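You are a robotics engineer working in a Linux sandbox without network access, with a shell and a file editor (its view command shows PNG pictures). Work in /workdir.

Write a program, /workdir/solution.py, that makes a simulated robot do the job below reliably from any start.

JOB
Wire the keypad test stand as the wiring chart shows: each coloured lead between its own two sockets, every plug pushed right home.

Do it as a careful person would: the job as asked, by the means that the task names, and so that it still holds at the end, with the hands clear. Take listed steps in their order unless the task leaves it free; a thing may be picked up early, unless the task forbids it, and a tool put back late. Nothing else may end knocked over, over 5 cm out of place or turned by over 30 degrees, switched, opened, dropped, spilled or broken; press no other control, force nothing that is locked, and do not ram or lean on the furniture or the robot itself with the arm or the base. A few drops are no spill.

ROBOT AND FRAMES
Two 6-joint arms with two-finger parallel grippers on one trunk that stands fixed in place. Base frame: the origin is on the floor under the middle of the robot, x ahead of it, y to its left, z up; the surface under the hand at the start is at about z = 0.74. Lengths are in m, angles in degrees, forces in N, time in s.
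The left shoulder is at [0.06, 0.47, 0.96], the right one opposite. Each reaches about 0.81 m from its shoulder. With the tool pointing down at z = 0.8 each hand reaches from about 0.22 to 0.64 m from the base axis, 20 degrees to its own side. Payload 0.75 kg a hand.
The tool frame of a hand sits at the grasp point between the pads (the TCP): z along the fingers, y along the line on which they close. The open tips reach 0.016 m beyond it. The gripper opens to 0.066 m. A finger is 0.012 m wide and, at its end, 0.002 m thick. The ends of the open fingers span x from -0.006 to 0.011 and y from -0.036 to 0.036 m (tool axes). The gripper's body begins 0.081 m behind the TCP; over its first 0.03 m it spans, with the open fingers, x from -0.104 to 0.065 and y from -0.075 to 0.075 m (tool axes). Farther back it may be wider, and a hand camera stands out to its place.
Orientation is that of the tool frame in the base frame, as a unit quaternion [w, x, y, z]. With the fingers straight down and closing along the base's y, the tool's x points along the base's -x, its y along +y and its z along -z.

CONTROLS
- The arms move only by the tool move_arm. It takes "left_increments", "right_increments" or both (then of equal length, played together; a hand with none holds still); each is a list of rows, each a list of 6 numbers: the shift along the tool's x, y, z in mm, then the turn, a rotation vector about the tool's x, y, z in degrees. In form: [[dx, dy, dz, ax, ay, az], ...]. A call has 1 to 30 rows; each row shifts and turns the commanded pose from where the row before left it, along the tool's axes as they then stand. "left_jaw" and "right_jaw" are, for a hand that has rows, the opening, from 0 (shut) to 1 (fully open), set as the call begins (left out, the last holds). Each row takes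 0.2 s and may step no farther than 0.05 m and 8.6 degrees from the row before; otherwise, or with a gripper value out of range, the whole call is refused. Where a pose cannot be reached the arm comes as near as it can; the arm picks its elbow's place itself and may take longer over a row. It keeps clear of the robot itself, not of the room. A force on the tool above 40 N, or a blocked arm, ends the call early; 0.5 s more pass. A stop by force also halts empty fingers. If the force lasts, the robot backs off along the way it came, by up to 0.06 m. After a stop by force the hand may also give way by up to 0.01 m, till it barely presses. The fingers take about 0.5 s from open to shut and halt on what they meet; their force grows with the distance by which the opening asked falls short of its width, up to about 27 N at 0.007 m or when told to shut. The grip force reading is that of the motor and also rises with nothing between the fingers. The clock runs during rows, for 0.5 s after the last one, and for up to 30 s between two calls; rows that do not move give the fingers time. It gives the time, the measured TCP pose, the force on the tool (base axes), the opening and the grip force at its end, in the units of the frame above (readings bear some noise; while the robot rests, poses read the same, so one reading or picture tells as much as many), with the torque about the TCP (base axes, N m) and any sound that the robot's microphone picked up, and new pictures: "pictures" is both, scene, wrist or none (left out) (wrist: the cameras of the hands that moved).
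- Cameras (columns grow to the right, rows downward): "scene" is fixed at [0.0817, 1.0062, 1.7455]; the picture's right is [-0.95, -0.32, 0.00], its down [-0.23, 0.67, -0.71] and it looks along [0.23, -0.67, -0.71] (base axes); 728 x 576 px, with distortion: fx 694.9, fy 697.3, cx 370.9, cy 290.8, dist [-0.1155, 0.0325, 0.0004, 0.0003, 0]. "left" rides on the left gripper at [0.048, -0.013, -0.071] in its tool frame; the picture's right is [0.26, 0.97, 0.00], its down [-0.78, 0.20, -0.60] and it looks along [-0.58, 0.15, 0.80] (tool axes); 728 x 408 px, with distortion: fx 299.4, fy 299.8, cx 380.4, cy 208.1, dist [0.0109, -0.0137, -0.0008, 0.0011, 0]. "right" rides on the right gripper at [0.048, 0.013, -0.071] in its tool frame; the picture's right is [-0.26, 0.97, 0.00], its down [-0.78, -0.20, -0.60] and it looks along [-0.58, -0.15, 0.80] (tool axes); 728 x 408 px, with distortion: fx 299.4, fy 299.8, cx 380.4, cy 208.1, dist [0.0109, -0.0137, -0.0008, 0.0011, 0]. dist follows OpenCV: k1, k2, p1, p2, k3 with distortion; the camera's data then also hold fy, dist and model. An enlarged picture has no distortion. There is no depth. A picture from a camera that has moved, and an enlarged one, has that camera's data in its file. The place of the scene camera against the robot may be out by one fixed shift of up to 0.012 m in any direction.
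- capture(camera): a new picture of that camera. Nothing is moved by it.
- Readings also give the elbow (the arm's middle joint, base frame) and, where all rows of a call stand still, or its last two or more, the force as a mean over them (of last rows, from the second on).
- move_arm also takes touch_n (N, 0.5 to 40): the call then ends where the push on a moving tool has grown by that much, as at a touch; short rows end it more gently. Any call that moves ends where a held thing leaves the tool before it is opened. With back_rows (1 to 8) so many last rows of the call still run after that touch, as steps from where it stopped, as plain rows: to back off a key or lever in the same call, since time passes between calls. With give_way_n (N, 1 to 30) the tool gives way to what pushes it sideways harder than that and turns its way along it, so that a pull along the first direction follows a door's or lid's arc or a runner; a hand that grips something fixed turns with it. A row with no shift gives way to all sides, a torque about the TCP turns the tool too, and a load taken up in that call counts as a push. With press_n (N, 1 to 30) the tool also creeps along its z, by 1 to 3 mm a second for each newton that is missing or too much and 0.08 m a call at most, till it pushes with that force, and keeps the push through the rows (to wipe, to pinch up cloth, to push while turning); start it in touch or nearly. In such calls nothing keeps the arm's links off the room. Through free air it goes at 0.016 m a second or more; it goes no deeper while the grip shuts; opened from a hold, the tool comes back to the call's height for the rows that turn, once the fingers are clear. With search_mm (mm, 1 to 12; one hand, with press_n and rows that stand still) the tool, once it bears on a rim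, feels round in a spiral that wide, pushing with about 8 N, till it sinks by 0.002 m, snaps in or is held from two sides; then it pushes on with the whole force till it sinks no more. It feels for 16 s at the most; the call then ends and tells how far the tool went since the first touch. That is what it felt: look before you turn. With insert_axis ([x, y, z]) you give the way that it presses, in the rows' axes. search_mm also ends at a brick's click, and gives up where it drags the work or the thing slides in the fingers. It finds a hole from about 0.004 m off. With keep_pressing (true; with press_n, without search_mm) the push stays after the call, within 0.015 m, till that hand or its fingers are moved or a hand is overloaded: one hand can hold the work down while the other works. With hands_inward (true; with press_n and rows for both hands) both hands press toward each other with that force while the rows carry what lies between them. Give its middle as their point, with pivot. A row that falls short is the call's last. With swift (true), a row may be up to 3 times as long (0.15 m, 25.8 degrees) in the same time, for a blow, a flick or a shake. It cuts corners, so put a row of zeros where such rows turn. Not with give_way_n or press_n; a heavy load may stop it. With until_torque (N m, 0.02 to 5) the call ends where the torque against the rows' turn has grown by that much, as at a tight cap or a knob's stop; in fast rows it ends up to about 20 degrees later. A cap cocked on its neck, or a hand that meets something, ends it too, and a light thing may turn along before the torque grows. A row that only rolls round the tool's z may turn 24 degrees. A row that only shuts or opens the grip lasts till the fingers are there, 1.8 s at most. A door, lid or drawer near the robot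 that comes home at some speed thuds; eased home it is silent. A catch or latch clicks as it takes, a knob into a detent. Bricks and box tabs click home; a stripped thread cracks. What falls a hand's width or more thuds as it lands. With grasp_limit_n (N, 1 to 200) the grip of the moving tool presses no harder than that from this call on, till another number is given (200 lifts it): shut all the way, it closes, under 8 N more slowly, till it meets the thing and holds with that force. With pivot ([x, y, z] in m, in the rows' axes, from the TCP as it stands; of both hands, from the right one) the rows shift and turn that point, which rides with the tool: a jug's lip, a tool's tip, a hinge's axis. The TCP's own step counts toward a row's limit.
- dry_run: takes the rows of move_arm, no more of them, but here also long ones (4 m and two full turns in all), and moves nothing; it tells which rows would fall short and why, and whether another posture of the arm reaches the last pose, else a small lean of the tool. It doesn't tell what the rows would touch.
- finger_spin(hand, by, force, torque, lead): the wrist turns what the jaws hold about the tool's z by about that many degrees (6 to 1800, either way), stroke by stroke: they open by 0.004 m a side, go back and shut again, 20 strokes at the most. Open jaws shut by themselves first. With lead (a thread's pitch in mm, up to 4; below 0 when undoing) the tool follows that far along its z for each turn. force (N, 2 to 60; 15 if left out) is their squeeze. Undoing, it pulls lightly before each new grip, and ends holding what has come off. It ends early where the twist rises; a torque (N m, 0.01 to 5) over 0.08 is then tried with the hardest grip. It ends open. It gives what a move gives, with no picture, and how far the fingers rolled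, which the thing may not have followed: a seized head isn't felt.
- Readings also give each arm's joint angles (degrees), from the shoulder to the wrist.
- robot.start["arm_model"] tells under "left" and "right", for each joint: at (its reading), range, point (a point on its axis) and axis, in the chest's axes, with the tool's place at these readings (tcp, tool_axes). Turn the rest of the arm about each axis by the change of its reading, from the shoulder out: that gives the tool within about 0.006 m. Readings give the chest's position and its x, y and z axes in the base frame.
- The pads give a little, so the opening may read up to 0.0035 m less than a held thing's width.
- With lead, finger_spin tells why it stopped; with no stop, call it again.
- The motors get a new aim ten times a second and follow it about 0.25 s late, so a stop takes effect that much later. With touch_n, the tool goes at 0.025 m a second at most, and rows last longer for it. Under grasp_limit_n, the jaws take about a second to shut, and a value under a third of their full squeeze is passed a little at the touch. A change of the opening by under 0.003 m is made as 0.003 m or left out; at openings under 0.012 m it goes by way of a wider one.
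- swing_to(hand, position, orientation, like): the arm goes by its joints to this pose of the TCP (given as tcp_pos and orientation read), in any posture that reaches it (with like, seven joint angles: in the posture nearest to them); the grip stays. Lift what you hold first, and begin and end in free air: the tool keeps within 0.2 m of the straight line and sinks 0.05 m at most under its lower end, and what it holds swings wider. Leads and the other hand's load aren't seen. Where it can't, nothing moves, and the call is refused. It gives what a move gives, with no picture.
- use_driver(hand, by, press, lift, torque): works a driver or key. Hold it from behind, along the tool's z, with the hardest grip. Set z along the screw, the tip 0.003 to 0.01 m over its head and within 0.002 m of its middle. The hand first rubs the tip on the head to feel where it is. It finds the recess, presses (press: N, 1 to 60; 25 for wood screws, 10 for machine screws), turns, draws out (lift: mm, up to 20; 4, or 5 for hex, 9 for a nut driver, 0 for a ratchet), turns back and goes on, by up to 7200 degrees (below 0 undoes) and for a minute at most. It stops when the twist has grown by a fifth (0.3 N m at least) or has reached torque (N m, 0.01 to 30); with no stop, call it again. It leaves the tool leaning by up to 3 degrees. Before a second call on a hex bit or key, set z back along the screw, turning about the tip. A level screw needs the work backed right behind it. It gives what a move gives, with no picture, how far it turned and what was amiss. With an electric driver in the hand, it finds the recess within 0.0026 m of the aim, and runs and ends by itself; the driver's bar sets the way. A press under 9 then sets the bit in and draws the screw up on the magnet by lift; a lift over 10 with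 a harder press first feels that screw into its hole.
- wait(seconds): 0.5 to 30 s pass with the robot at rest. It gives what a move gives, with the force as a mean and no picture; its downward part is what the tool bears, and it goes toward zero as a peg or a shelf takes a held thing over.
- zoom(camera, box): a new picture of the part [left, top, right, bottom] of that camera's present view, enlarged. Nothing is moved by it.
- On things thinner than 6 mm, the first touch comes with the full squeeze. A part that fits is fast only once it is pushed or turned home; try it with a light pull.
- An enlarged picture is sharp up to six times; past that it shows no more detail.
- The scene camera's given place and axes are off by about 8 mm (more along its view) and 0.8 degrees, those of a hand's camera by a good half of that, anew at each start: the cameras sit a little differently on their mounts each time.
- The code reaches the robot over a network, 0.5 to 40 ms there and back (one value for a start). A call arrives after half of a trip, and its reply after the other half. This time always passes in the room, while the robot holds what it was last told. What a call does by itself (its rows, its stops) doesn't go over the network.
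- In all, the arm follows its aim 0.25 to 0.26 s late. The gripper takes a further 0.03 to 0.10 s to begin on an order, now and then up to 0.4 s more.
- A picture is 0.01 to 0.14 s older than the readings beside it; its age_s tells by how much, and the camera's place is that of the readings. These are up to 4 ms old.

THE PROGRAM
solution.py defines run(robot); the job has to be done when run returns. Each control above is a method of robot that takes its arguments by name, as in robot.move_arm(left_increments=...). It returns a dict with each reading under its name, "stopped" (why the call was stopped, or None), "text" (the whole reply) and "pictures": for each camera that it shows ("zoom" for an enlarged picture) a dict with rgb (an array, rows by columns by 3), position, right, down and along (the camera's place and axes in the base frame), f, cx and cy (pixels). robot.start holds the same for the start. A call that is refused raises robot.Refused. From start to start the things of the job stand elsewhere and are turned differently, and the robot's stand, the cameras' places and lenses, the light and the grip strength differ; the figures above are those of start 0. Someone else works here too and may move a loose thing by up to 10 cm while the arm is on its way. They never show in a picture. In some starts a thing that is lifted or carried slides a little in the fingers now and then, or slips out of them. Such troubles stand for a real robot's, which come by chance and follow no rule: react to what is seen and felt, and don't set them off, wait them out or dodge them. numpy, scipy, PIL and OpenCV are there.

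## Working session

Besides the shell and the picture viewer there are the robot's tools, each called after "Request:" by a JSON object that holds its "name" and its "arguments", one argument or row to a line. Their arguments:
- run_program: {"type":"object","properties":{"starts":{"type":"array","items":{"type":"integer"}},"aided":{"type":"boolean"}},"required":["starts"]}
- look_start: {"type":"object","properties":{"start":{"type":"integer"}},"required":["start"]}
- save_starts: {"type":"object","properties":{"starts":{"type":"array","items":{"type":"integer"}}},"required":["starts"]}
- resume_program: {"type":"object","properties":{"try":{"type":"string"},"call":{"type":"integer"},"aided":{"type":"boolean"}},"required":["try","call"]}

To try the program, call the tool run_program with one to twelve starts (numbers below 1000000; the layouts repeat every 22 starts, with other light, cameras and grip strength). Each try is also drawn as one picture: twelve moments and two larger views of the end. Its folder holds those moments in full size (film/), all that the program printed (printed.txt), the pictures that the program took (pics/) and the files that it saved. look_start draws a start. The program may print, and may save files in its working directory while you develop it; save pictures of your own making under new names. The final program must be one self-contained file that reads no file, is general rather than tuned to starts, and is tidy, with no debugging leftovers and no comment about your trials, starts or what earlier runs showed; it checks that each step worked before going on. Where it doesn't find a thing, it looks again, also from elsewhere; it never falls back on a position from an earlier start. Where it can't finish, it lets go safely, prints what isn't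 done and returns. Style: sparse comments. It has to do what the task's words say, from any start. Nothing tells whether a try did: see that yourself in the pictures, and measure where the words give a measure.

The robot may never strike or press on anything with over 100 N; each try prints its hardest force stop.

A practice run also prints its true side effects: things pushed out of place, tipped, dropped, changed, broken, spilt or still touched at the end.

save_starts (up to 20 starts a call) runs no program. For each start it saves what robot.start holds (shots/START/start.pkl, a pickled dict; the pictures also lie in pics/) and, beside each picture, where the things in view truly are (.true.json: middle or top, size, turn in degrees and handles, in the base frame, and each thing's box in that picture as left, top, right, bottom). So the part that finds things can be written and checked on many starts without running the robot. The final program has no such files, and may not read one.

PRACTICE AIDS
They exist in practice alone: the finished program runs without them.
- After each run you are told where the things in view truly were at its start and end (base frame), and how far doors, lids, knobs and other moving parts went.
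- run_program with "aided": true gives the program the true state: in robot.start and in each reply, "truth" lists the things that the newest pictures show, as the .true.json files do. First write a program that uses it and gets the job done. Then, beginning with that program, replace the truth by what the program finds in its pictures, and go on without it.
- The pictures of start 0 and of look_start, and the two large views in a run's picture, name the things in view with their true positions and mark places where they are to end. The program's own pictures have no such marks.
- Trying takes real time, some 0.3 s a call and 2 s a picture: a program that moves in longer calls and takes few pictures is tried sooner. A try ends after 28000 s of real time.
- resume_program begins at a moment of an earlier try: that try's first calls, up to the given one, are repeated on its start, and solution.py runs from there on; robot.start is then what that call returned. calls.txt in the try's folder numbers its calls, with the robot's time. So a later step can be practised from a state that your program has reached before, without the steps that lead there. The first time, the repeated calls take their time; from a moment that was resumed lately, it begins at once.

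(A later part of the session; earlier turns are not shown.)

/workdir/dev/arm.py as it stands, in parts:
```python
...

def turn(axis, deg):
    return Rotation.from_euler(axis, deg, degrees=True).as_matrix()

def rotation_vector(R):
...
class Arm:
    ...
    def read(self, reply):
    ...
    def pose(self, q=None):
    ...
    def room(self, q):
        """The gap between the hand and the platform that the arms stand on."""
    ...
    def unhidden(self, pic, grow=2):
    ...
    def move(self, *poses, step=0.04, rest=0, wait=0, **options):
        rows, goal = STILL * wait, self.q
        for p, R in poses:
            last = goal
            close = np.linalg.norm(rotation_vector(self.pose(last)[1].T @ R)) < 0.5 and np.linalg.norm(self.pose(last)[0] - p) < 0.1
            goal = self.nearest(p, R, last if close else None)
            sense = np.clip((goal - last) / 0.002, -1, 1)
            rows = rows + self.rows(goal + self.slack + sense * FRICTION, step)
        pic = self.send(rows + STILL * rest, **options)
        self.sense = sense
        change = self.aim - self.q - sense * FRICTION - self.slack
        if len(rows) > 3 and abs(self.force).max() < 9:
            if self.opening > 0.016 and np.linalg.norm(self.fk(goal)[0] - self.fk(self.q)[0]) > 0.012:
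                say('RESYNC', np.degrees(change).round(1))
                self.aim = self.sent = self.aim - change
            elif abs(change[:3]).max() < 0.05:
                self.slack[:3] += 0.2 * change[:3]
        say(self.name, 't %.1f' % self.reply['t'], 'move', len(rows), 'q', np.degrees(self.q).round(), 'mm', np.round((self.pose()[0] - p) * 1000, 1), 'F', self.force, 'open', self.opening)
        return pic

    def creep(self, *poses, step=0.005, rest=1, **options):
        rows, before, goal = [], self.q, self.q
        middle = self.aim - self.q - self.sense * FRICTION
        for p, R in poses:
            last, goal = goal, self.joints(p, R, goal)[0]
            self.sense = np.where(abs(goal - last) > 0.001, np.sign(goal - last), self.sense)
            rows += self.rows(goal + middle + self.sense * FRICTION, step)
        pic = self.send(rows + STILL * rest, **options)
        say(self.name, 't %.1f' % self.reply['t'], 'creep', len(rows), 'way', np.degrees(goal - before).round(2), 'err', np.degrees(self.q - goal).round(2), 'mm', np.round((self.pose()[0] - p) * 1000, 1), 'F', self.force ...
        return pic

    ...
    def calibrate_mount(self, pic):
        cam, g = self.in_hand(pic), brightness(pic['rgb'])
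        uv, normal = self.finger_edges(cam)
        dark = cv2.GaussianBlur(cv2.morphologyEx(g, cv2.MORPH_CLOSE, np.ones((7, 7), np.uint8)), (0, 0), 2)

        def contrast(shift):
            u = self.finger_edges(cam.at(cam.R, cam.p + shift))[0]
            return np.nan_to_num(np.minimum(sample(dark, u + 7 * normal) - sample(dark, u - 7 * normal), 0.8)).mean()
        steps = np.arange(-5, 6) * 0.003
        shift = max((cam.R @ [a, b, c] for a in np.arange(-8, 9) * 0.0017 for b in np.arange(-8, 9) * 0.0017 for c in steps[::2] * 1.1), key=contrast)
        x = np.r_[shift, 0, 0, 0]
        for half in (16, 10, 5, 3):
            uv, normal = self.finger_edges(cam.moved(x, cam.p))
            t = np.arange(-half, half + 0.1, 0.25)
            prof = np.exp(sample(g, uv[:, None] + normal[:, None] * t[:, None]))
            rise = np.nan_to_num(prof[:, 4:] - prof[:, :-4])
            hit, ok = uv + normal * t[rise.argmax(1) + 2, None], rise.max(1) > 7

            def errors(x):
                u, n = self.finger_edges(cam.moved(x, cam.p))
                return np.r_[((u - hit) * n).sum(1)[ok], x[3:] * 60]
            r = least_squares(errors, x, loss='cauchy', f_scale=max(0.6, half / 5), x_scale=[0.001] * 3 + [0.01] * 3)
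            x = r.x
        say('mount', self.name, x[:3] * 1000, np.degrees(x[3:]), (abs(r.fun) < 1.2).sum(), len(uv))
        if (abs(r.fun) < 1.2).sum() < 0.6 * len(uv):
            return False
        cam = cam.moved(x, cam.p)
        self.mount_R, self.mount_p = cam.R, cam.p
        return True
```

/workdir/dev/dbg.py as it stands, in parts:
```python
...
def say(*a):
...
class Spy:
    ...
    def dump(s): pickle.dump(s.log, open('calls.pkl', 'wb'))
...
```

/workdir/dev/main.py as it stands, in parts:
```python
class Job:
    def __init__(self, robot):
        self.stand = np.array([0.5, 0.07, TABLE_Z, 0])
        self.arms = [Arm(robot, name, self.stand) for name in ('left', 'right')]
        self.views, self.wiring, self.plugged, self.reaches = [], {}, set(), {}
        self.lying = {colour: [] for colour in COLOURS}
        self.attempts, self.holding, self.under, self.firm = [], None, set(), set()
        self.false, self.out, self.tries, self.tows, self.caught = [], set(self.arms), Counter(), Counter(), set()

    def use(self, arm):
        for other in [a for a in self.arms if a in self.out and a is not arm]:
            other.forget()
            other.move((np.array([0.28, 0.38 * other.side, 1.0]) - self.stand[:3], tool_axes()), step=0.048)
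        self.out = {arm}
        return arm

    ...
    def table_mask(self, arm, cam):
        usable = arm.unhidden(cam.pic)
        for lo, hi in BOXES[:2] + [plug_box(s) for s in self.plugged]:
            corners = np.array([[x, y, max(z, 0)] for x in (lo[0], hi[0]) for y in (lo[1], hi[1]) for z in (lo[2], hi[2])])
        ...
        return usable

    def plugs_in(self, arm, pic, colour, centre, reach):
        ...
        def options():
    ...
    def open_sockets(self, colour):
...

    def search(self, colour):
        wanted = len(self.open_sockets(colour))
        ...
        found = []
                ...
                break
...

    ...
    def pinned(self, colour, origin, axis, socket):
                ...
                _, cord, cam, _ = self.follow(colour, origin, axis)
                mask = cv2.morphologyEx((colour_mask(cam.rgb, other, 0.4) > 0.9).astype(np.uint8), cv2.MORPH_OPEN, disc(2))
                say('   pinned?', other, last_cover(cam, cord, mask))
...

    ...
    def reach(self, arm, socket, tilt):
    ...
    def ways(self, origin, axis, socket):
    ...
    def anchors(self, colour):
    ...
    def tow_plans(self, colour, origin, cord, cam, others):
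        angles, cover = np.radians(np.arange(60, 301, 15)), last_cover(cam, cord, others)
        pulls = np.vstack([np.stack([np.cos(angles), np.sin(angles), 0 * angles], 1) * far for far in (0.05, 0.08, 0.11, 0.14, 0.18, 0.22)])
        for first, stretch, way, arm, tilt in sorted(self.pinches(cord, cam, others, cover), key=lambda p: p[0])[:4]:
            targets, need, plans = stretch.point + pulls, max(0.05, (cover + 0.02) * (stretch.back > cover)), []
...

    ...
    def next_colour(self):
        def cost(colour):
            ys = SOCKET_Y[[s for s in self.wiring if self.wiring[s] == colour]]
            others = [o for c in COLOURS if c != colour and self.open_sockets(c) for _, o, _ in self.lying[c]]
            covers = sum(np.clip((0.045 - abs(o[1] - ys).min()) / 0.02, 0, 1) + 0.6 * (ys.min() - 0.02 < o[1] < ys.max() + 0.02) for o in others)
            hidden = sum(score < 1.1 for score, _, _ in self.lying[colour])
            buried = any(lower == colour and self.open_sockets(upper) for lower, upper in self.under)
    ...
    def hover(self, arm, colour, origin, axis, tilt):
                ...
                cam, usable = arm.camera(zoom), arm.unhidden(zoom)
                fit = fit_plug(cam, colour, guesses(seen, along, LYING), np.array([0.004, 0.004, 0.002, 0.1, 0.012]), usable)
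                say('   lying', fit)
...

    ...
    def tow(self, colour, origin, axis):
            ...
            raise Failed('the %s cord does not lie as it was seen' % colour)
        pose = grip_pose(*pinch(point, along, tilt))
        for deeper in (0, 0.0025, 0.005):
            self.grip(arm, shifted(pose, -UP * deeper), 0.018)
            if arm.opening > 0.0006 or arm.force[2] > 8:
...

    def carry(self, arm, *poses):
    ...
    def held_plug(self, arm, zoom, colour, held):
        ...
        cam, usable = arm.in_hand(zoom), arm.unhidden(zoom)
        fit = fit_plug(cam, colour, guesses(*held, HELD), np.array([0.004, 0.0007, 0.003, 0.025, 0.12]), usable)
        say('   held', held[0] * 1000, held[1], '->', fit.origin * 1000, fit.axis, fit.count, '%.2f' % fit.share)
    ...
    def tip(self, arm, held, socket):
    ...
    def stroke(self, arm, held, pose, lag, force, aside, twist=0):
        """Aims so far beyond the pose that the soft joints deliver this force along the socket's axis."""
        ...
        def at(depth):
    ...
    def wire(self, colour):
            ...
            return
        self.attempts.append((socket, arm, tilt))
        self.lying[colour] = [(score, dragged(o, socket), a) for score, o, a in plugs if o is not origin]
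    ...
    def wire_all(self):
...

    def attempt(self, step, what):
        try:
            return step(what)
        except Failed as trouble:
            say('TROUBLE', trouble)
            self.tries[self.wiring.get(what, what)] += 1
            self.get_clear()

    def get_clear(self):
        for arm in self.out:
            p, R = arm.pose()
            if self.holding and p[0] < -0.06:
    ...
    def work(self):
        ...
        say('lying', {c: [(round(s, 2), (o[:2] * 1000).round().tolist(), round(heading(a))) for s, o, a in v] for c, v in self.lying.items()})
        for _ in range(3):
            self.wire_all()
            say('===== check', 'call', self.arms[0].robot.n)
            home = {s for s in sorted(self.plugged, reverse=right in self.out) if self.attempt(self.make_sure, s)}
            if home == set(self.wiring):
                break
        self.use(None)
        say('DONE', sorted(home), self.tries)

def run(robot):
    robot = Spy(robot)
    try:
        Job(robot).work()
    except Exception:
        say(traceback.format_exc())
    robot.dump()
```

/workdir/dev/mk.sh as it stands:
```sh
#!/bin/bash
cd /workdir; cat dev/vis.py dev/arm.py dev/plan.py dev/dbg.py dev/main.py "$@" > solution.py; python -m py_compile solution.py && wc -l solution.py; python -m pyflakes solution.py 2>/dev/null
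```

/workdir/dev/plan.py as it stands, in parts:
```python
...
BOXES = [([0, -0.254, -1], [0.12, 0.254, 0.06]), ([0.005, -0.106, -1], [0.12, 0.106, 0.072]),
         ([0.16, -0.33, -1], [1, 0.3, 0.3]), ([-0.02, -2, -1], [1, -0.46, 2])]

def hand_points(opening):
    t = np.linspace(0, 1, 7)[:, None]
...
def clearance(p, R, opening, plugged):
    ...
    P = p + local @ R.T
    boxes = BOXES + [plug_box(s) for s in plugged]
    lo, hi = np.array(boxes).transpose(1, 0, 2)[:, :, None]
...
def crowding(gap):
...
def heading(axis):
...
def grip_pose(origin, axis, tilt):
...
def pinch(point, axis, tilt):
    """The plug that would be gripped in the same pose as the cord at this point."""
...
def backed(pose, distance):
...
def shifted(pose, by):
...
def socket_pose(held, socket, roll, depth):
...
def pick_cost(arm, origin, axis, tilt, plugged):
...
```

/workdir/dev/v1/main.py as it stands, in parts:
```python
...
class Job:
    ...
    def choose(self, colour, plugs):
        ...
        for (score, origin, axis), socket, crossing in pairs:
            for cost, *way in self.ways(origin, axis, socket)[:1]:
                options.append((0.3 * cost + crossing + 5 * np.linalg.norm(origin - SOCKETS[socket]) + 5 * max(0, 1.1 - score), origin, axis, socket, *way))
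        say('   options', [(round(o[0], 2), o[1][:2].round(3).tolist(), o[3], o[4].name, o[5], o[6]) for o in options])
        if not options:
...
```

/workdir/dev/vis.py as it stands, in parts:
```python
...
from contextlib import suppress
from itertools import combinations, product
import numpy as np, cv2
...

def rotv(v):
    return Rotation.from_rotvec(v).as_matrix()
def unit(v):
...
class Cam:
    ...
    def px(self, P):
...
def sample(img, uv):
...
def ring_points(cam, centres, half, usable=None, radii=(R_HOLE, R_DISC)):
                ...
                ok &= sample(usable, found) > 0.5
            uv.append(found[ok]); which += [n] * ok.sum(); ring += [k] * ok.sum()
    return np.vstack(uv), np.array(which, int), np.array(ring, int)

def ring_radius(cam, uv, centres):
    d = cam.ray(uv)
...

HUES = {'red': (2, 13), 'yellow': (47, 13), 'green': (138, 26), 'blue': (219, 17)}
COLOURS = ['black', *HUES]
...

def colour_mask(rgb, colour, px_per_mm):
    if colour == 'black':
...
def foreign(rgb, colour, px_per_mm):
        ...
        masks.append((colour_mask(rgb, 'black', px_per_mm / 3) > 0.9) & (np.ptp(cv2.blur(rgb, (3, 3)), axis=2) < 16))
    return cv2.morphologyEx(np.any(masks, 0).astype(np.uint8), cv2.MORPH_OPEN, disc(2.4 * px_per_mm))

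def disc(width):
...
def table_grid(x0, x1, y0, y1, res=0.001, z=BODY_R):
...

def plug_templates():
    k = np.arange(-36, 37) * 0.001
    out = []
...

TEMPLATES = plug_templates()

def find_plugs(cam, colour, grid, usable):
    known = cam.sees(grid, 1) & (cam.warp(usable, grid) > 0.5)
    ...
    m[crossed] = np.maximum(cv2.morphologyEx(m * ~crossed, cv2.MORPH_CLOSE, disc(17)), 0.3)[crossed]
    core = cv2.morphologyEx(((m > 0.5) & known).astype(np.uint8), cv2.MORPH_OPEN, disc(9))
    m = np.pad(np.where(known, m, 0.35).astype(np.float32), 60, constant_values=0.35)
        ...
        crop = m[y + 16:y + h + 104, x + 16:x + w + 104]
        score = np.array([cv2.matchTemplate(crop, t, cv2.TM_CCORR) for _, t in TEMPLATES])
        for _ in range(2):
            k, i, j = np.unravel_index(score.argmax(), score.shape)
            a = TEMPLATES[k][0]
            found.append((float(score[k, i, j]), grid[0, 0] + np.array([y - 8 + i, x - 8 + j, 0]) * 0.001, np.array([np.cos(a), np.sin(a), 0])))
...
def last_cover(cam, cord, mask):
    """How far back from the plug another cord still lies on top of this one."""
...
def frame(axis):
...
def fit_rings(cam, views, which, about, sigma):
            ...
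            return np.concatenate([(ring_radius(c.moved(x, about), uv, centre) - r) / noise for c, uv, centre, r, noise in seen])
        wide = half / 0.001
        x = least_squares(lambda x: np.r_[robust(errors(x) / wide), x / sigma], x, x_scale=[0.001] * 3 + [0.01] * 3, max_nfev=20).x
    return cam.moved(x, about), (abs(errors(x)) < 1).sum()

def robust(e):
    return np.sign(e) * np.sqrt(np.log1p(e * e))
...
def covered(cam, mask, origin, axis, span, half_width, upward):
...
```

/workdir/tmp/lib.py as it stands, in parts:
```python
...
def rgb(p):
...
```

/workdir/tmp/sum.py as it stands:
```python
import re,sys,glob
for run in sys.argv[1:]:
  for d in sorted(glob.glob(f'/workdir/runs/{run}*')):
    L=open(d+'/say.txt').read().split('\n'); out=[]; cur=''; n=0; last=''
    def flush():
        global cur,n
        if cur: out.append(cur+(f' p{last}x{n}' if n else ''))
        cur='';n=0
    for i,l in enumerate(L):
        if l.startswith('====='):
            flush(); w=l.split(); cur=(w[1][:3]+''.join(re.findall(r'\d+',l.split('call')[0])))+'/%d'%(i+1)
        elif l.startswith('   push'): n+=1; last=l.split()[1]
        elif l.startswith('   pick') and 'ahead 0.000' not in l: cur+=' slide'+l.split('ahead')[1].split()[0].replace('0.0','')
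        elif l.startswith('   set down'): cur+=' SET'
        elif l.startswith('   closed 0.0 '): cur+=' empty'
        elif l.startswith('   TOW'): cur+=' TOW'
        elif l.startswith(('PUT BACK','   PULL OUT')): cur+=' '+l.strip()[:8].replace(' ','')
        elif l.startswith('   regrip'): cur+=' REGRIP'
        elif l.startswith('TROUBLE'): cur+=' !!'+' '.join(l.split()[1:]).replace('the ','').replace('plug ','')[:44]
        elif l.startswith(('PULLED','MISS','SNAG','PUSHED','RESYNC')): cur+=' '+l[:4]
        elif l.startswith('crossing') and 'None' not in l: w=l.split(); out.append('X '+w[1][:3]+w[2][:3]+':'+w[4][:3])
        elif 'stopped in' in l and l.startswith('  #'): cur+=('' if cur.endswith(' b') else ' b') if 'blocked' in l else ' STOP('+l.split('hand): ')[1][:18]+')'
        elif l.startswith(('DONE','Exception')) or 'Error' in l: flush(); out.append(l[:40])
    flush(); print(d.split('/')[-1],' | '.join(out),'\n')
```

```bash
cd /workdir && python - <<'E'
import re
v=open('dev/vis.py').read()
head_end=v.index("def rotv(v):")
v='''"""Wires the keypad test stand as its chart shows.

Places are given in the stand's frame: the origin is on the table under the middle socket, and x points into the sockets.
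A pose is (position, axes) of the tool, and a plug is (origin, axis): the front of its body and the way its pin points.
"""
from collections import Counter, namedtuple
from contextlib import suppress
from itertools import combinations, product

import cv2
import numpy as np
from scipy.ndimage import map_coordinates, maximum_filter
from scipy.optimize import approx_fprime, least_squares
from scipy.spatial.transform import Rotation

FORWARD, UP = np.array([1., 0, 0]), np.array([0, 0, 1.])

# The stand and the leads
TABLE_Z, SOCKET_Z, PITCH = 0.74, 0.035, 0.042
SOCKET_Y = np.array([0.232, 0.190, 0.148, 0.084, 0.042, 0, -0.042, -0.084, -0.148, -0.190, -0.232])
SOCKETS = np.array([[0, y, SOCKET_Z] for y in SOCKET_Y])
R_HOLE, R_DISC = 0.0026, 0.00794
STAND_BOXES = [([0, -0.254, -1], [0.12, 0.254, 0.06]), ([0.005, -0.106, -1], [0.12, 0.106, 0.072])]
ROOM_BOXES = [([0.16, -0.33, -1], [1, 0.3, 0.3]), ([-0.02, -2, -1], [1, -0.46, 2])]
BODY_R, BODY_L, PIN_L, CORD_R = 0.0065, 0.0331, 0.0136, 0.0023
BODY = [(0, 0.00545), (-0.001, BODY_R), (0.001 - BODY_L, BODY_R), (-BODY_L, 0.00545)]
SLEEVE = [(-BODY_L, 0.004), (-BODY_L - 0.01, 0.0028)]
HUES = {'red': (2, 13), 'yellow': (47, 13), 'green': (138, 26), 'blue': (219, 17)}
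COLOURS = ['black', *HUES]
SHEEN = {'black': 0.00018, **dict.fromkeys(HUES, 0)}

# The arms
JOINTS = [0, 1, 3, 4, 5, 6]
STILL = [[0.0] * 6]
TIP_X, TIP_Z = 0.0025, 0.016
FRICTION = np.radians([0.25, 0.5, 0.45, 0, 0.15, 0])
STIFFNESS = np.array([70, 160, 230, 50, 110, 50])
PLATFORM = np.array([0.24, 0, 0.95])

# Handling
OPENING, CARRY_Z, HOVER, DETOUR = 0.028, 0.065, 0.05, 4
TILTS, ROLLS = (5, 10, 15, 20, 25, 30), (0, 10, 20, 30, -10, -20)
AIMS = np.array([[0, 0, 0], [0, 0, 0], [0, 0, 0.8], [0, 0, -0.8], [0, 0.7, 0.4], [0, -0.7, 0.4]]) * 0.001
STROKES = [(5, 0, 0), (10, 0, 0), (15, 0, 0), (19, 0, -2), (21, 0, -4), (22, 0, 2), (24, 0, -6), (24, -4, 0), (24, 4, -2),
           (26, 0, -7), (26, 0, 4), (28, -3, -4), (28, 3, -4), (28, 0, 0)]

# First guesses for fitting a plug's outline: (direction, slide, pitch)
LYING = ([(way, slide, 0) for way in (1, -1) for slide in (0, 0.006, -0.006, 0.012, -0.012)]
         + [(1, slide, pitch) for pitch in (-0.2, 0.15) for slide in (0, 0.005, -0.005)])
HELD = [(1, slide, pitch) for pitch in (0, 0.2, -0.2) for slide in (0, 0.006, -0.006)]
SEATED = [(1, slide, 0) for slide in (0, -0.005, 0.004, -0.009)]

Fit = namedtuple('Fit', 'count share origin axis')
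Stretch = namedtuple('Stretch', 'back point axis shown')

class Failed(Exception):
    pass

'''+v[head_end:]
a=v.rindex("HUES = {"); b=v.index("def colour_mask")
v=v[:a]+v[b:]
arm=open('dev/arm.py').read(); plan=open('dev/plan.py').read()
def cut(src,name):
    m=re.search(r'^(def|class) %s\b.*?(?=^\S|\Z)'%name,src[0],re.S|re.M)
    # the match must run to the next top-level line
    start=m.start(); n=re.search(r'^\S',src[0][src[0].index('\n',start)+1:],re.M)
    end=src[0].index('\n',start)+1+n.start() if n else len(src[0])
    t=src[0][start:end].rstrip('\n')+'\n\n'; src[0]=src[0][:start]+src[0][end:]
    return t
head=v[:v.index("def rotv(v):")]
S=[v[v.index("def rotv(v):"):]+'\n'+arm[arm.index('def turn('):]+'\n'+plan[plan.index('def hand_points'):]]
S[0]=S[0].replace("TEMPLATES = plug_templates()\n\n","").replace("def plug_templates():","def plug_templates():")
groups=[('Geometry','rotv unit turn rotation_vector frame heading tool_axes backed shifted in_tool Cam sample brightness disc robust'),
('Seeing the sockets and the chart','socket_template socket_score find_sockets pose_from_sockets socket_shift ring_points ring_radius fit_rings chart_dots read_chart'),
('Seeing the plugs','colour_mask foreign table_grid plug_templates find_plugs on_table distinct guesses outline silhouette plug_edges fit_outline fit_plug plug_gap'),
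('Seeing the cords','lower_lead cord_mask trace_cord last_cover centre_on_cord clutter covered draped'),
('Moving an arm','finger_corners Arm'),
('Planning','hand_points plug_box clearance crowding strain grip_offset grip_pose pinch nominal_hold pick_cost socket_pose socket_cost best_roll peephole dragged trail')]
T={g:'# %s\n\n'%g+''.join(cut(S,n) for n in names.split()) for g,names in groups}
print('left over:',repr(S[0]))
vis=head+''.join(T[g] for g,_ in groups[:4])
vis=vis.replace("def plug_templates():","@cache\ndef plug_templates():").replace("for _, t in TEMPLATES]","for _, t in plug_templates()]").replace("TEMPLATES[k][0]","plug_templates()[k][0]").replace("from itertools","from functools import cache\nfrom itertools")
open('dev/vis.py','w').write(vis)
open('dev/arm.py','w').write(T['Moving an arm'].replace("rows, before, goal = [], self.q, self.q","rows, goal = [], self.q").replace("'way', np.degrees(goal - before).round(2), 'err', np.degrees(self.q - goal).round(2), ",""))
open('dev/plan.py','w').write(T['Planning'].replace("boxes = BOXES + ","boxes = STAND_BOXES + ROOM_BOXES + "))
m=open('dev/main.py').read()
m=m.replace("BOXES[:2]","STAND_BOXES")
a=m.index("    def attempt(self, step, what):"); b=m.index("    def get_clear")
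m=m[:a]+'''    def attempt(self, step, what):
        try:
            return step(what)
        except (Failed, ValueError, cv2.error) as trouble:
            say('TROUBLE', trouble, '' if isinstance(trouble, Failed) else traceback.format_exc())
            colour = self.wiring.get(what, what)
            self.tries[colour] += 1
            self.troubles[colour] = trouble
            self.get_clear()

'''+m[b:]
a=m.index("        for _ in range(3):\n            self.wire_all()")
m=m[:a]+'''        for _ in range(3):
            self.wire_all()
            say('===== check', 'call', self.arms[0].robot.n)
            self.home = {s for s in sorted(self.plugged, reverse=right in self.out) if self.attempt(self.make_sure, s)}
            if self.home == set(self.wiring):
                return

    def report(self):
        say('DONE', sorted(self.home), self.tries)
        if not self.wiring:
            print('Not done: no lead has been wired.')
        for socket in sorted(set(self.wiring) - self.home):
            colour = self.wiring[socket]
            print('Not done: no %s plug is home in socket %d from the left (%s).' % (colour, socket + 1, self.troubles.get(colour, 'not confirmed')))

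def run(robot):
    robot = Spy(robot); say('')
    job = Job(robot)
    try:
        job.work()
    except Exception as trouble:
        say(traceback.format_exc())
        print('Stopped early:', trouble)
        job.get_clear()
    with suppress(Failed):
        job.use(None)
    job.report()
    say(robot.dump() or '')
'''
a=m.index("        self.views, self.wiring, self.plugged"); b=m.index("    def use(self")
m=m[:a]+'''        self.out, self.holding = set(self.arms), None
        self.views, self.wiring, self.reaches = [], {}, {}
        self.lying, self.false, self.under, self.caught = {colour: [] for colour in COLOURS}, [], set(), set()
        self.plugged, self.firm, self.home = set(), set(), set()
        self.attempts, self.tries, self.tows, self.troubles = [], Counter(), Counter(), {}

'''+m[b:]
open('dev/main.py','w').write(m)
open('dev/final.py','w').write('''import re
src=''.join(open('/workdir/dev/'+f).read() for f in ('vis.py','arm.py','plan.py','main.py'))
src='\\n'.join(l for l in src.split('\\n') if 'say(' not in l)
src=re.sub(r'\\n\\n+(?=(def |class |@|# [A-Z][a-z ]*\\n\\n))','\\n\\n\\n',src)
src=re.sub(r'(\\n# [A-Z][a-z ]*\\n)\\n\\n',r'\\1\\n',src)
open('/workdir/dev/final_solution.py','w').write(src.rstrip('\\n')+'\\n')
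''')
E
bash dev/mk.sh; python dev/final.py; python -m py_compile dev/final_solution.py; wc -l dev/final_solution.py; awk 'length>140{print FILENAME":"FNR": "length}' dev/final_solution.py | wc -l;  awk 'length>130' dev/final_solution.py | wc -l; awk 'length>120' dev/final_solution.py | wc -l; python -m pyflakes --version; python -c "import black" 
```

```text
left over: ''
1547 solution.py
1552 dev/final_solution.py
22
43
71
python3.13: No module named pyflakes
Traceback (most recent call last):
  File "<string>", line 1, in <module>
    import black
ModuleNotFoundError: No module named 'black'
```

```bash
cd /workdir && cat dev/vis.py dev/arm.py dev/plan.py dev/main.py | grep -v 'say(' | awk 'length>130{print length": "$0}'
```

```text
176:             s = cv2.GaussianBlur(mid - (lo + hi) / 2 - abs(hi - lo) / 4 if k == 0 else np.exp(hi - lo.min(1, keepdims=True)) - np.exp(lo - lo.min(1, keepdims=True)), (5, 1), 1)
131:         x = least_squares(lambda x: np.r_[robust(errors(x) / wide), x / sigma], x, x_scale=[0.001] * 3 + [0.01] * 3, max_nfev=20).x
144:             found.append((float(score[k, i, j]), grid[0, 0] + np.array([y - 8 + i, x - 8 + j, 0]) * 0.001, np.array([np.cos(a), np.sin(a), 0])))
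131:     grey, beside = cam.rgb.max(2), np.array([[s, w, 0] for s in np.linspace(-0.02, 0.02, 9) for w in np.linspace(0.011, 0.035, 9)])
142:     return all(np.nan_to_num(sample(seen, cam.px(centre + beside * [1, side, 1] @ frame(axis).T)), nan=0.5).mean() > 0.36 for side in (1, -1))
143:     shown = np.array([cv2.pointPolygonTest(hull, tuple(u), True) < -0.0005 * scale for hull, u in zip(other, uv)]) & (sample(usable, uv) > 0.5)
136:     s = np.linalg.norm(prof[:, 8:-4] - prof[:, 4:-8], axis=2) * (own[:, :-12] - own[:, 12:] > 0.25) * (sample(usable, Q[:, 6:-6]) > 0.5)
146:             return np.r_[robust(errors(o, A) / max(0.5, reach * scale / 6)), np.r_[(o - start) @ start_axes, A[:, 0] @ start_axes[:, 1:]] / sigma]
131:     masks = [cv2.morphologyEx(((colour_mask(rgb, c, 0.6) > 0.6) * usable).astype(np.uint8), cv2.MORPH_OPEN, disc(2)) for c in pair]
132:     return max((s.back for s in cord if s.back < 0.165 and (sample(mask, cam.px(s.point + s.axis * along)) > 0.9).any()), default=0)
141:     shares = [np.nan_to_num(sample(mask, cam.px(origin + local @ frame(axis).T + upward * h))).mean() for h in (-0.004, 0.006, 0.014, 0.022)]
132:             out += [np.r_[(R @ rotv(np.radians(w) * k / parts)).T @ shift * 1000 / parts, w / parts].tolist() for k in range(parts)]
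132:             close = np.linalg.norm(rotation_vector(self.pose(last)[1].T @ R)) < 0.5 and np.linalg.norm(self.pose(last)[0] - p) < 0.1
150:         shift = max((cam.R @ [a, b, c] for a in np.arange(-8, 9) * 0.0017 for b in np.arange(-8, 9) * 0.0017 for c in steps[::2] * 1.1), key=contrast)
141:     return (max(0, shoulder - 50) / 10) ** 2 + (max(0, 45 - elbow) / 15) ** 2 + (max(0, 28 - bend) / 14) ** 2 + crowding(arm.room(q) - 0.008)
135:         cam, count = fit_rings(cam, [(z, arm.unhidden(z)) for z in zooms], ids, SOCKETS[ids].mean(0), np.array([0.01] * 3 + [0.1] * 3))
148:         for x, y, z, yaw, tilt in ((-0.15, 0.08, 0.2, 14, 30), (-0.13, 0.02, 0.15, 22, 36), (-0.2, 0.06, 0.22, 10, 38), (-0.14, 0.14, 0.16, 30, 36),
147:                                    (-0.09, 0.1, 0.22, 20, 24), (-0.14, 0.2, 0.24, 30, 30), (-0.2, 0.14, 0.2, 22, 38), (-0.14, -0.04, 0.24, 0, 32)):
135:         grid = table_grid(max(centre[0] - reach, -0.32), min(centre[0] + reach, 0.2), max(centre[1] - reach, -0.49), centre[1] + reach)
160:         sweep = [np.array([x, y]) for x, ys in ((-0.08, np.arange(-0.35, 0.5, 0.12)), (0.04, (0.42, 0.33, -0.33)), (-0.19, (0.3, 0.1, -0.1, -0.3))) for y in ys]
146:         for k, place in enumerate([last] + sorted((p for p in sweep if np.linalg.norm(p - last) > 0.04), key=lambda p: np.linalg.norm(p - last))):
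148:         _, origin, axis = min(self.plugs_in(arm, pic, colour, origin, 0.06), key=lambda f: np.linalg.norm(f[1] - origin), default=(0, origin, axis))
141:             if len(ends) == 2 and abs(ends - SOCKET_Y[socket]).min() > 0.1 and ys.min() < ends.max() + 0.04 and ys.max() > ends.min() - 0.04:
132:                 cost = pick_cost(arm, origin, axis, tilt, self.plugged) + 0.5 * sum(f == (socket, arm, tilt) for f in self.attempts)
154:                     cost = 0.5 * pick_cost(arm, *pinch(stretch.point, way * stretch.axis, tilt), self.plugged) + 0.02 * tilt + 0.3 * (arm not in self.out)
140:         pulls = np.vstack([np.stack([np.cos(angles), np.sin(angles), 0 * angles], 1) * far for far in (0.05, 0.08, 0.11, 0.14, 0.18, 0.22)])
162:                 if PLATFORM[0] + 0.035 - self.stand[0] < target[0] < -0.08 and all(np.linalg.norm(target - a) < 0.3 - stretch.back for a in self.anchors(colour)):
153:                     cost = (8 * covered(cam, others, end, axis, (-0.01, 0.04), 0.02, UP) + 40 * max(0, need - np.linalg.norm(end - origin)) + 6 * scrapes
137:                     yield cost, arm, stretch.point, way * stretch.axis, tilt, grip_pose(*pinch(target, way * axis, tilt)), (1, end, axis)
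131:                 options += [(0.3 * cost + extra, origin, axis, socket, *way) for cost, *way in self.ways(origin, axis, socket)[:1]]
145:             covers = sum(np.clip((0.045 - abs(o[1] - ys).min()) / 0.02, 0, 1) + 0.6 * (ys.min() - 0.02 < o[1] < ys.max() + 0.02) for o in others)
136:         pic = self.use(arm).move(*[backed(grip_pose(*pinch(point, along, tilt)), d) for d in (0.1, HOVER)], jaw=0.04, rest=1, look=True)
145:         clear = [(p - FORWARD * 0.015, R), (np.r_[p[0] - 0.03, p[1], max(p[2], CARRY_Z + 0.02)], R)] if p[0] > -0.07 and abs(p[1]) < 0.26 else []
139:         others = [o - a * k for c in COLOURS if c != colour and self.open_sockets(c) for _, o, a in self.lying[c] for k in (0, 0.04, 0.09)]
137:             return crowd + taut + direct + min(pick_cost(arm, spot, FORWARD, tilt, self.plugged), 100) + 3 * np.linalg.norm(spot - start)
137:         spot = min((np.array([x, y, BODY_R]) for x in (-0.08, -0.12, -0.16) for y in np.arange(low - 0.06, high + 0.07, 0.03)), key=cost)
159:         cam, count = fit_rings(cam.at(cam.R, cam.p - shift), views, [socket], SOCKETS[socket], np.array([0.004 if pic else 0.001, 0.003, 0.003] + [0.008] * 3))
132:             cam = fit_rings(cam, views + [(pic, arm.unhidden(pic))], which, SOCKETS[socket], np.array([0.002] * 3 + [0.008] * 3))[0]
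132:             self.stroke(arm, held, socket_pose(held, socket, roll, min(tip[0], PIN_L) + 0.002), lag, force, aside + trim, -0.09 * y)
135:             self.carry(arm, *[shifted(pose, by) for by in (slack + [-0.02, 0, 0.04], slack + [0, 0, height], slack + [0.07, 0, height],
159:         ways = sorted(((self.reach(a, socket, t)[0] + ((t - 17) / 15) ** 2 + (a not in self.out), a, t) for a in self.arms for t in TILTS), key=lambda w: w[0])
135:             fit = fit_plug(cam, colour, guesses(SOCKETS[socket], FORWARD, SEATED), np.array([0.004, 0.004, 0.002, 0.04, 0.02]), usable)
149:             print('Not done: no %s plug is home in socket %d from the left (%s).' % (colour, socket + 1, self.troubles.get(colour, 'not confirmed')))
```

```bash
cd /workdir && mkdir -p dev/v6a && cp dev/{vis,arm,plan,dbg,main}.py dev/v6a/ && cat > tmp/wrap.py <<'E'
F={f:open('/workdir/dev/%s.py'%f).read() for f in ('vis','arm','plan','main')}
def rep(a,b):
    hits=[f for f in F if a in F[f]]
    assert len(hits)==1 and F[hits[0]].count(a)==1,(a,hits)
    F[hits[0]]=F[hits[0]].replace(a,b)
rep('''            s = cv2.GaussianBlur(mid - (lo + hi) / 2 - abs(hi - lo) / 4 if k == 0 else np.exp(hi - lo.min(1, keepdims=True)) - np.exp(lo - lo.min(1, keepdims=True)), (5, 1), 1)
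''','''            floor = lo.min(1, keepdims=True)
            ridge, rise = mid - (lo + hi) / 2 - abs(hi - lo) / 4, np.exp(hi - floor) - np.exp(lo - floor)
            s = cv2.GaussianBlur(ridge if k == 0 else rise, (5, 1), 1)
''')
rep('''            uv.append(found[ok]); which += [n] * ok.sum(); ring += [k] * ok.sum()
''','''            uv.append(found[ok])
            which += [n] * ok.sum()
            ring += [k] * ok.sum()
''')
rep('''        wide = half / 0.001
        x = least_squares(lambda x: np.r_[robust(errors(x) / wide), x / sigma], x, x_scale=[0.001] * 3 + [0.01] * 3, max_nfev=20).x
''','''        wide, scale = half / 0.001, [0.001] * 3 + [0.01] * 3
        x = least_squares(lambda x: np.r_[robust(errors(x) / wide), x / sigma], x, x_scale=scale, max_nfev=20).x
''')
rep('''            a = plug_templates()[k][0]
            found.append((float(score[k, i, j]), grid[0, 0] + np.array([y - 8 + i, x - 8 + j, 0]) * 0.001, np.array([np.cos(a), np.sin(a), 0])))
''','''            a, centre = plug_templates()[k][0], grid[0, 0] + np.array([y - 8 + i, x - 8 + j, 0]) * 0.001
            found.append((float(score[k, i, j]), centre, np.array([np.cos(a), np.sin(a), 0])))
''')
rep('''    grey, beside = cam.rgb.max(2), np.array([[s, w, 0] for s in np.linspace(-0.02, 0.02, 9) for w in np.linspace(0.011, 0.035, 9)])
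''','''    grey = cam.rgb.max(2)
    beside = np.array([[s, w, 0] for s in np.linspace(-0.02, 0.02, 9) for w in np.linspace(0.011, 0.035, 9)])
''')
rep('''    return all(np.nan_to_num(sample(seen, cam.px(centre + beside * [1, side, 1] @ frame(axis).T)), nan=0.5).mean() > 0.36 for side in (1, -1))
''','''    sides = [sample(seen, cam.px(centre + beside * [1, side, 1] @ frame(axis).T)) for side in (1, -1)]
    return all(np.nan_to_num(side, nan=0.5).mean() > 0.36 for side in sides)
''')
rep('''for hull, u in zip(other, uv)]) & (sample(usable, uv) > 0.5)
''','''for hull, u in zip(other, uv)])
    shown &= sample(usable, uv) > 0.5
''')
rep('''    s = np.linalg.norm(prof[:, 8:-4] - prof[:, 4:-8], axis=2) * (own[:, :-12] - own[:, 12:] > 0.25) * (sample(usable, Q[:, 6:-6]) > 0.5)
''','''    leaving = (own[:, :-12] - own[:, 12:] > 0.25) & (sample(usable, Q[:, 6:-6]) > 0.5)
    s = np.linalg.norm(prof[:, 8:-4] - prof[:, 4:-8], axis=2) * leaving
''')
rep('''            return np.r_[robust(errors(o, A) / max(0.5, reach * scale / 6)), np.r_[(o - start) @ start_axes, A[:, 0] @ start_axes[:, 1:]] / sigma]
''','''            moved = np.r_[(o - start) @ start_axes, A[:, 0] @ start_axes[:, 1:]]
            return np.r_[robust(errors(o, A) / max(0.5, reach * scale / 6)), moved / sigma]
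''')
rep('''    masks = [cv2.morphologyEx(((colour_mask(rgb, c, 0.6) > 0.6) * usable).astype(np.uint8), cv2.MORPH_OPEN, disc(2)) for c in pair]
''','''    masks = [opened((colour_mask(rgb, c, 0.6) > 0.6) * usable, 2) for c in pair]
''')
rep('''def robust(e):''','''def opened(mask, width):
    return cv2.morphologyEx(mask.astype(np.uint8), cv2.MORPH_OPEN, disc(width))

def robust(e):''')
rep("    return cv2.morphologyEx(np.any(masks, 0).astype(np.uint8), cv2.MORPH_OPEN, disc(2.4 * px_per_mm))","    return opened(np.any(masks, 0), 2.4 * px_per_mm)")
rep("cv2.morphologyEx(((m > 0.5) & known).astype(np.uint8), cv2.MORPH_OPEN, disc(9))","opened((m > 0.5) & known, 9)")
rep("cv2.morphologyEx((colour_mask(cam.rgb, other, 0.4) > 0.9).astype(np.uint8), cv2.MORPH_OPEN, disc(2))","opened(colour_mask(cam.rgb, other, 0.4) > 0.9, 2)")
rep('''    return max((s.back for s in cord if s.back < 0.165 and (sample(mask, cam.px(s.point + s.axis * along)) > 0.9).any()), default=0)
''','''    hidden = [s.back for s in cord if (sample(mask, cam.px(s.point + s.axis * along)) > 0.9).any()]
    return max((back for back in hidden if back < 0.165), default=0)
''')
rep('''    shares = [np.nan_to_num(sample(mask, cam.px(origin + local @ frame(axis).T + upward * h))).mean() for h in (-0.004, 0.006, 0.014, 0.022)]
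''','''    patch = origin + local @ frame(axis).T
    shares = [np.nan_to_num(sample(mask, cam.px(patch + upward * h))).mean() for h in (-0.004, 0.006, 0.014, 0.022)]
''')
rep('''            out += [np.r_[(R @ rotv(np.radians(w) * k / parts)).T @ shift * 1000 / parts, w / parts].tolist() for k in range(parts)]
''','''            for k in range(parts):
                out.append(np.r_[(R @ rotv(np.radians(w) * k / parts)).T @ shift * 1000 / parts, w / parts].tolist())
''')
rep('''            last = goal
            close = np.linalg.norm(rotation_vector(self.pose(last)[1].T @ R)) < 0.5 and np.linalg.norm(self.pose(last)[0] - p) < 0.1
''','''            last, (p0, R0) = goal, self.pose(goal)
            close = np.linalg.norm(rotation_vector(R0.T @ R)) < 0.5 and np.linalg.norm(p0 - p) < 0.1
''')
rep('''        steps = np.arange(-5, 6) * 0.003
        shift = max((cam.R @ [a, b, c] for a in np.arange(-8, 9) * 0.0017 for b in np.arange(-8, 9) * 0.0017 for c in steps[::2] * 1.1), key=contrast)
''','''        across, along = np.arange(-8, 9) * 0.0017, np.arange(-5, 6, 2) * 0.0033
        shift = max((cam.R @ offset for offset in product(across, across, along)), key=contrast)
''')
rep('''    return (max(0, shoulder - 50) / 10) ** 2 + (max(0, 45 - elbow) / 15) ** 2 + (max(0, 28 - bend) / 14) ** 2 + crowding(arm.room(q) - 0.008)
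''','''    posture = (max(0, shoulder - 50) / 10) ** 2 + (max(0, 45 - elbow) / 15) ** 2 + (max(0, 28 - bend) / 14) ** 2
    return posture + crowding(arm.room(q) - 0.008)
''')
rep('''        cam, count = fit_rings(cam, [(z, arm.unhidden(z)) for z in zooms], ids, SOCKETS[ids].mean(0), np.array([0.01] * 3 + [0.1] * 3))
''','''        cam, count = fit_rings(cam, [(z, arm.unhidden(z)) for z in zooms], ids, SOCKETS[ids].mean(0), [0.01] * 3 + [0.1] * 3)
''')
rep('''        for x, y, z, yaw, tilt in ((-0.15, 0.08, 0.2, 14, 30), (-0.13, 0.02, 0.15, 22, 36), (-0.2, 0.06, 0.22, 10, 38), (-0.14, 0.14, 0.16, 30, 36),
                                   (-0.09, 0.1, 0.22, 20, 24), (-0.14, 0.2, 0.24, 30, 30), (-0.2, 0.14, 0.2, 22, 38), (-0.14, -0.04, 0.24, 0, 32)):
''','''        for x, y, z, yaw, tilt in SOCKET_VIEWS:
''')
rep('''# First guesses for''','''# Where to look from, and where to look: (x, y, z, yaw, tilt) and (x, y)
SOCKET_VIEWS = [(-0.15, 0.08, 0.2, 14, 30), (-0.13, 0.02, 0.15, 22, 36), (-0.2, 0.06, 0.22, 10, 38), (-0.14, 0.14, 0.16, 30, 36),
                (-0.09, 0.1, 0.22, 20, 24), (-0.14, 0.2, 0.24, 30, 30), (-0.2, 0.14, 0.2, 22, 38), (-0.14, -0.04, 0.24, 0, 32)]
SWEEP = np.array([*product([-0.08], np.arange(-0.35, 0.5, 0.12)), *product([0.04], (0.42, 0.33, -0.33)),
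                  *product([-0.19], (0.3, 0.1, -0.1, -0.3))])

# First guesses for''')
rep('''        grid = table_grid(max(centre[0] - reach, -0.32), min(centre[0] + reach, 0.2), max(centre[1] - reach, -0.49), centre[1] + reach)
''','''        x, y = centre[:2]
        grid = table_grid(max(x - reach, -0.32), min(x + reach, 0.2), max(y - reach, -0.49), y + reach)
''')
rep('''        sweep = [np.array([x, y]) for x, ys in ((-0.08, np.arange(-0.35, 0.5, 0.12)), (0.04, (0.42, 0.33, -0.33)), (-0.19, (0.3, 0.1, -0.1, -0.3))) for y in ys]
        found = []
        for k, place in enumerate([last] + sorted((p for p in sweep if np.linalg.norm(p - last) > 0.04), key=lambda p: np.linalg.norm(p - last))):
''','''        elsewhere = sorted((p for p in SWEEP if np.linalg.norm(p - last) > 0.04), key=lambda p: np.linalg.norm(p - last))
        found = []
        for k, place in enumerate([last] + elsewhere):
''')
rep('''        _, origin, axis = min(self.plugs_in(arm, pic, colour, origin, 0.06), key=lambda f: np.linalg.norm(f[1] - origin), default=(0, origin, axis))
''','''        found = self.plugs_in(arm, pic, colour, origin, 0.06)
        _, origin, axis = min(found, key=lambda f: np.linalg.norm(f[1] - origin), default=(0, origin, axis))
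''')
rep('''            if len(ends) == 2 and abs(ends - SOCKET_Y[socket]).min() > 0.1 and ys.min() < ends.max() + 0.04 and ys.max() > ends.min() - 0.04:
''','''            far = len(ends) == 2 and abs(ends - SOCKET_Y[socket]).min() > 0.1
            if far and ys.min() < ends.max() + 0.04 and ys.max() > ends.min() - 0.04:
''')
rep("0.5 * sum(f == (socket, arm, tilt) for f in self.attempts)","0.5 * self.attempts[socket, arm, tilt]")
rep("self.attempts.append((socket, arm, tilt))","self.attempts[socket, arm, tilt] += 1")
rep("self.attempts, self.tries, self.tows, self.troubles = [], Counter()","self.attempts, self.tries, self.tows, self.troubles = Counter(), Counter()")
rep('''                    cost = 0.5 * pick_cost(arm, *pinch(stretch.point, way * stretch.axis, tilt), self.plugged) + 0.02 * tilt + 0.3 * (arm not in self.out)
''','''                    cost = pick_cost(arm, *pinch(stretch.point, way * stretch.axis, tilt), self.plugged)
                    cost = 0.5 * cost + 0.02 * tilt + 0.3 * (arm not in self.out)
''')
rep('''        angles, cover = np.radians(np.arange(60, 301, 15)), last_cover(cam, cord, others)
        pulls = np.vstack([np.stack([np.cos(angles), np.sin(angles), 0 * angles], 1) * far for far in (0.05, 0.08, 0.11, 0.14, 0.18, 0.22)])
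''','''        cover, lengths = last_cover(cam, cord, others), (0.05, 0.08, 0.11, 0.14, 0.18, 0.22)
        pulls = np.array([turn('z', angle) @ FORWARD * far for far in lengths for angle in range(60, 301, 15)])
''')
rep('''                if PLATFORM[0] + 0.035 - self.stand[0] < target[0] < -0.08 and all(np.linalg.norm(target - a) < 0.3 - stretch.back for a in self.anchors(colour)):
                    axis = unit(end - target)
                    cost = (8 * covered(cam, others, end, axis, (-0.01, 0.04), 0.02, UP) + 40 * max(0, need - np.linalg.norm(end - origin)) + 6 * scrapes
                            + 40 * max(0, end[0] + 0.06) + (heading(axis) / 70) ** 2 + 3 * np.linalg.norm(target - stretch.point))
''','''                slack = all(np.linalg.norm(target - a) < 0.3 - stretch.back for a in self.anchors(colour))
                if slack and PLATFORM[0] + 0.035 - self.stand[0] < target[0] < -0.08:
                    axis = unit(end - target)
                    cost = (8 * covered(cam, others, end, axis, (-0.01, 0.04), 0.02, UP)
                            + 40 * max(0, need - np.linalg.norm(end - origin)) + 6 * scrapes + 40 * max(0, end[0] + 0.06)
                            + (heading(axis) / 70) ** 2 + 3 * np.linalg.norm(target - stretch.point))
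''')
rep('''                    yield cost, arm, stretch.point, way * stretch.axis, tilt, grip_pose(*pinch(target, way * axis, tilt)), (1, end, axis)
''','''                    last = grip_pose(*pinch(target, way * axis, tilt))
                    yield cost, arm, stretch.point, way * stretch.axis, tilt, last, (1, end, axis)
''')
rep('''                options += [(0.3 * cost + extra, origin, axis, socket, *way) for cost, *way in self.ways(origin, axis, socket)[:1]]
''','''                for cost, *way in self.ways(origin, axis, socket)[:1]:
                    options.append((0.3 * cost + extra, origin, axis, socket, *way))
''')
rep('''            others = [o for c in COLOURS if c != colour and self.open_sockets(c) for _, o, _ in self.lying[c]]
            covers = sum(np.clip((0.045 - abs(o[1] - ys).min()) / 0.02, 0, 1) + 0.6 * (ys.min() - 0.02 < o[1] < ys.max() + 0.02) for o in others)
''','''            covers = sum(np.clip((0.045 - abs(o[1] - ys).min()) / 0.02, 0, 1) + 0.6 * (ys.min() - 0.02 < o[1] < ys.max() + 0.02)
                         for _, o, _ in self.other_plugs(colour))
''')
rep('''    def search(self, colour):''','''    def other_plugs(self, colour):
        return [plug for c in COLOURS if c != colour and self.open_sockets(c) for plug in self.lying[c]]

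    def search(self, colour):''')
rep('''        others = [o - a * k for c in COLOURS if c != colour and self.open_sockets(c) for _, o, a in self.lying[c] for k in (0, 0.04, 0.09)]
''','''        others = [o - a * k for _, o, a in self.other_plugs(colour) for k in (0, 0.04, 0.09)]
''')
rep('''        pic = self.use(arm).move(*[backed(grip_pose(*pinch(point, along, tilt)), d) for d in (0.1, HOVER)], jaw=0.04, rest=1, look=True)
''','''        pose = grip_pose(*pinch(point, along, tilt))
        pic = self.use(arm).move(backed(pose, 0.1), backed(pose, HOVER), jaw=0.04, rest=1, look=True)
''')
rep('''        clear = [(p - FORWARD * 0.015, R), (np.r_[p[0] - 0.03, p[1], max(p[2], CARRY_Z + 0.02)], R)] if p[0] > -0.07 and abs(p[1]) < 0.26 else []
        self.carry(arm, *clear, *way[:1:-1])
''','''        clear = [(p - FORWARD * 0.015, R), (np.r_[p[0] - 0.03, p[1], max(p[2], CARRY_Z + 0.02)], R)]
        self.carry(arm, *(clear if p[0] > -0.07 and abs(p[1]) < 0.26 else []), *way[:1:-1])
''')
rep('''            return crowd + taut + direct + min(pick_cost(arm, spot, FORWARD, tilt, self.plugged), 100) + 3 * np.linalg.norm(spot - start)
''','''            posture = min(pick_cost(arm, spot, FORWARD, tilt, self.plugged), 100)
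            return crowd + taut + direct + posture + 3 * np.linalg.norm(spot - start)
''')
rep('''        spot = min((np.array([x, y, BODY_R]) for x in (-0.08, -0.12, -0.16) for y in np.arange(low - 0.06, high + 0.07, 0.03)), key=cost)
''','''        spot = min(np.array([*product((-0.08, -0.12, -0.16), np.arange(low - 0.06, high + 0.07, 0.03), [BODY_R])]), key=cost)
''')
rep('''        cam, count = fit_rings(cam.at(cam.R, cam.p - shift), views, [socket], SOCKETS[socket], np.array([0.004 if pic else 0.001, 0.003, 0.003] + [0.008] * 3))
''','''        sigma = [0.004 if pic else 0.001, 0.003, 0.003] + [0.008] * 3
        cam, count = fit_rings(cam.at(cam.R, cam.p - shift), views, [socket], SOCKETS[socket], sigma)
''')
rep("np.array([0.002] * 3 + [0.008] * 3)","[0.002] * 3 + [0.008] * 3")
rep('''            self.stroke(arm, held, socket_pose(held, socket, roll, min(tip[0], PIN_L) + 0.002), lag, force, aside + trim, -0.09 * y)
''','''            pose = socket_pose(held, socket, roll, min(tip[0], PIN_L) + 0.002)
            self.stroke(arm, held, pose, lag, force, aside + trim, -0.09 * y)
''')
rep('''            self.carry(arm, *[shifted(pose, by) for by in (slack + [-0.02, 0, 0.04], slack + [0, 0, height], slack + [0.07, 0, height],
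                                                           [0.07, 0, height] - slack / 3, [0, 0, height])], *arrival)
''','''            detour = [slack + [-0.02, 0, 0.04], slack + [0, 0, height], slack + [0.07, 0, height],
                      [0.07, 0, height] - slack / 3, [0, 0, height]]
            self.carry(arm, *[shifted(pose, by) for by in detour], *arrival)
''')
rep('''        ways = sorted(((self.reach(a, socket, t)[0] + ((t - 17) / 15) ** 2 + (a not in self.out), a, t) for a in self.arms for t in TILTS), key=lambda w: w[0])
        pushes = 0
        for cost, arm, tilt in ways[:5]:
''','''        ways = [(self.reach(a, socket, t)[0] + ((t - 17) / 15) ** 2 + (a not in self.out), a, t) for a in self.arms for t in TILTS]
        pushes = 0
        for cost, arm, tilt in sorted(ways, key=lambda w: w[0])[:5]:
''')
rep("np.array([0.004, 0.004, 0.002, 0.04, 0.02])","[0.004, 0.004, 0.002, 0.04, 0.02]")
rep("np.array([0.004, 0.004, 0.002, 0.1, 0.012])","[0.004, 0.004, 0.002, 0.1, 0.012]")
rep("np.array([0.004, 0.0007, 0.003, 0.025, 0.12])","[0.004, 0.0007, 0.003, 0.025, 0.12]")
rep('''            print('Not done: no %s plug is home in socket %d from the left (%s).' % (colour, socket + 1, self.troubles.get(colour, 'not confirmed')))
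''','''            why = self.troubles.get(colour, 'it could not be confirmed')
            print('Not done: the %s plug for socket %d from the left is not home (%s).' % (colour, socket + 1, why))
''')
for f in F: open('/workdir/dev/%s.py'%f,'w').write(F[f])
E
python tmp/wrap.py && bash dev/mk.sh && python dev/final.py && awk 'length>130{print length": "$0}' dev/final_solution.py; sed -n 1,60p tmp/lib.py
```

```text
1585 solution.py
import pickle, sys, os, glob
import numpy as np
sys.path.insert(0,'/workdir/tmp')
from sheet import sheet
def load(*extra):
    g={}
    src=''.join(open('/workdir/dev/'+f).read() for f in ('vis.py','arm.py')+extra)
    exec(compile(src,'lib','exec'),g); g['say']=print
    np.set_printoptions(precision=4, suppress=True, linewidth=220)
    return g
import cv2
def replies(run):
    log=pickle.load(open(f'/workdir/runs/{run}/calls.pkl','rb'))
    files=[f for f in sorted(glob.glob(f'/workdir/runs/{run}/pics/*.png')) if not os.path.basename(f).startswith('000_')]
    for n,name,kw,r in log:
        for c,p in r.get('pictures',{}).items():
            k=next(i for i,f in enumerate(files) if f.endswith('_'+c+'.png'))
            p['file']=files.pop(k); p['n']=n
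    return log
def rgb(p):
    if 'rgb' not in p: p['rgb']=cv2.imread(p['file'])[:,:,::-1].copy()
    return p
class Done(BaseException): pass
class Replay:
    class Refused(Exception): pass
    def __init__(s,run,stop=None):
        s.log=replies(run); s.n=0; s.stop=stop or len(s.log)
        f=f'/workdir/runs/{run}/start.pkl'
        s.start=pickle.load(open(f if os.path.exists(f) else '/workdir/shots/%s/start.pkl'%run.split('start')[1],'rb'))
        s.start.setdefault('truth',[])
    def __getattr__(s,name):
        def call(**kw):
            if s.n>=s.stop: raise Done()
            n,nm,k,r=s.log[s.n]; s.n+=1
            if nm!=name: print('MISMATCH',n,nm,name); raise Done()
            for p in r.get('pictures',{}).values(): rgb(p)
            return r
        return call
```

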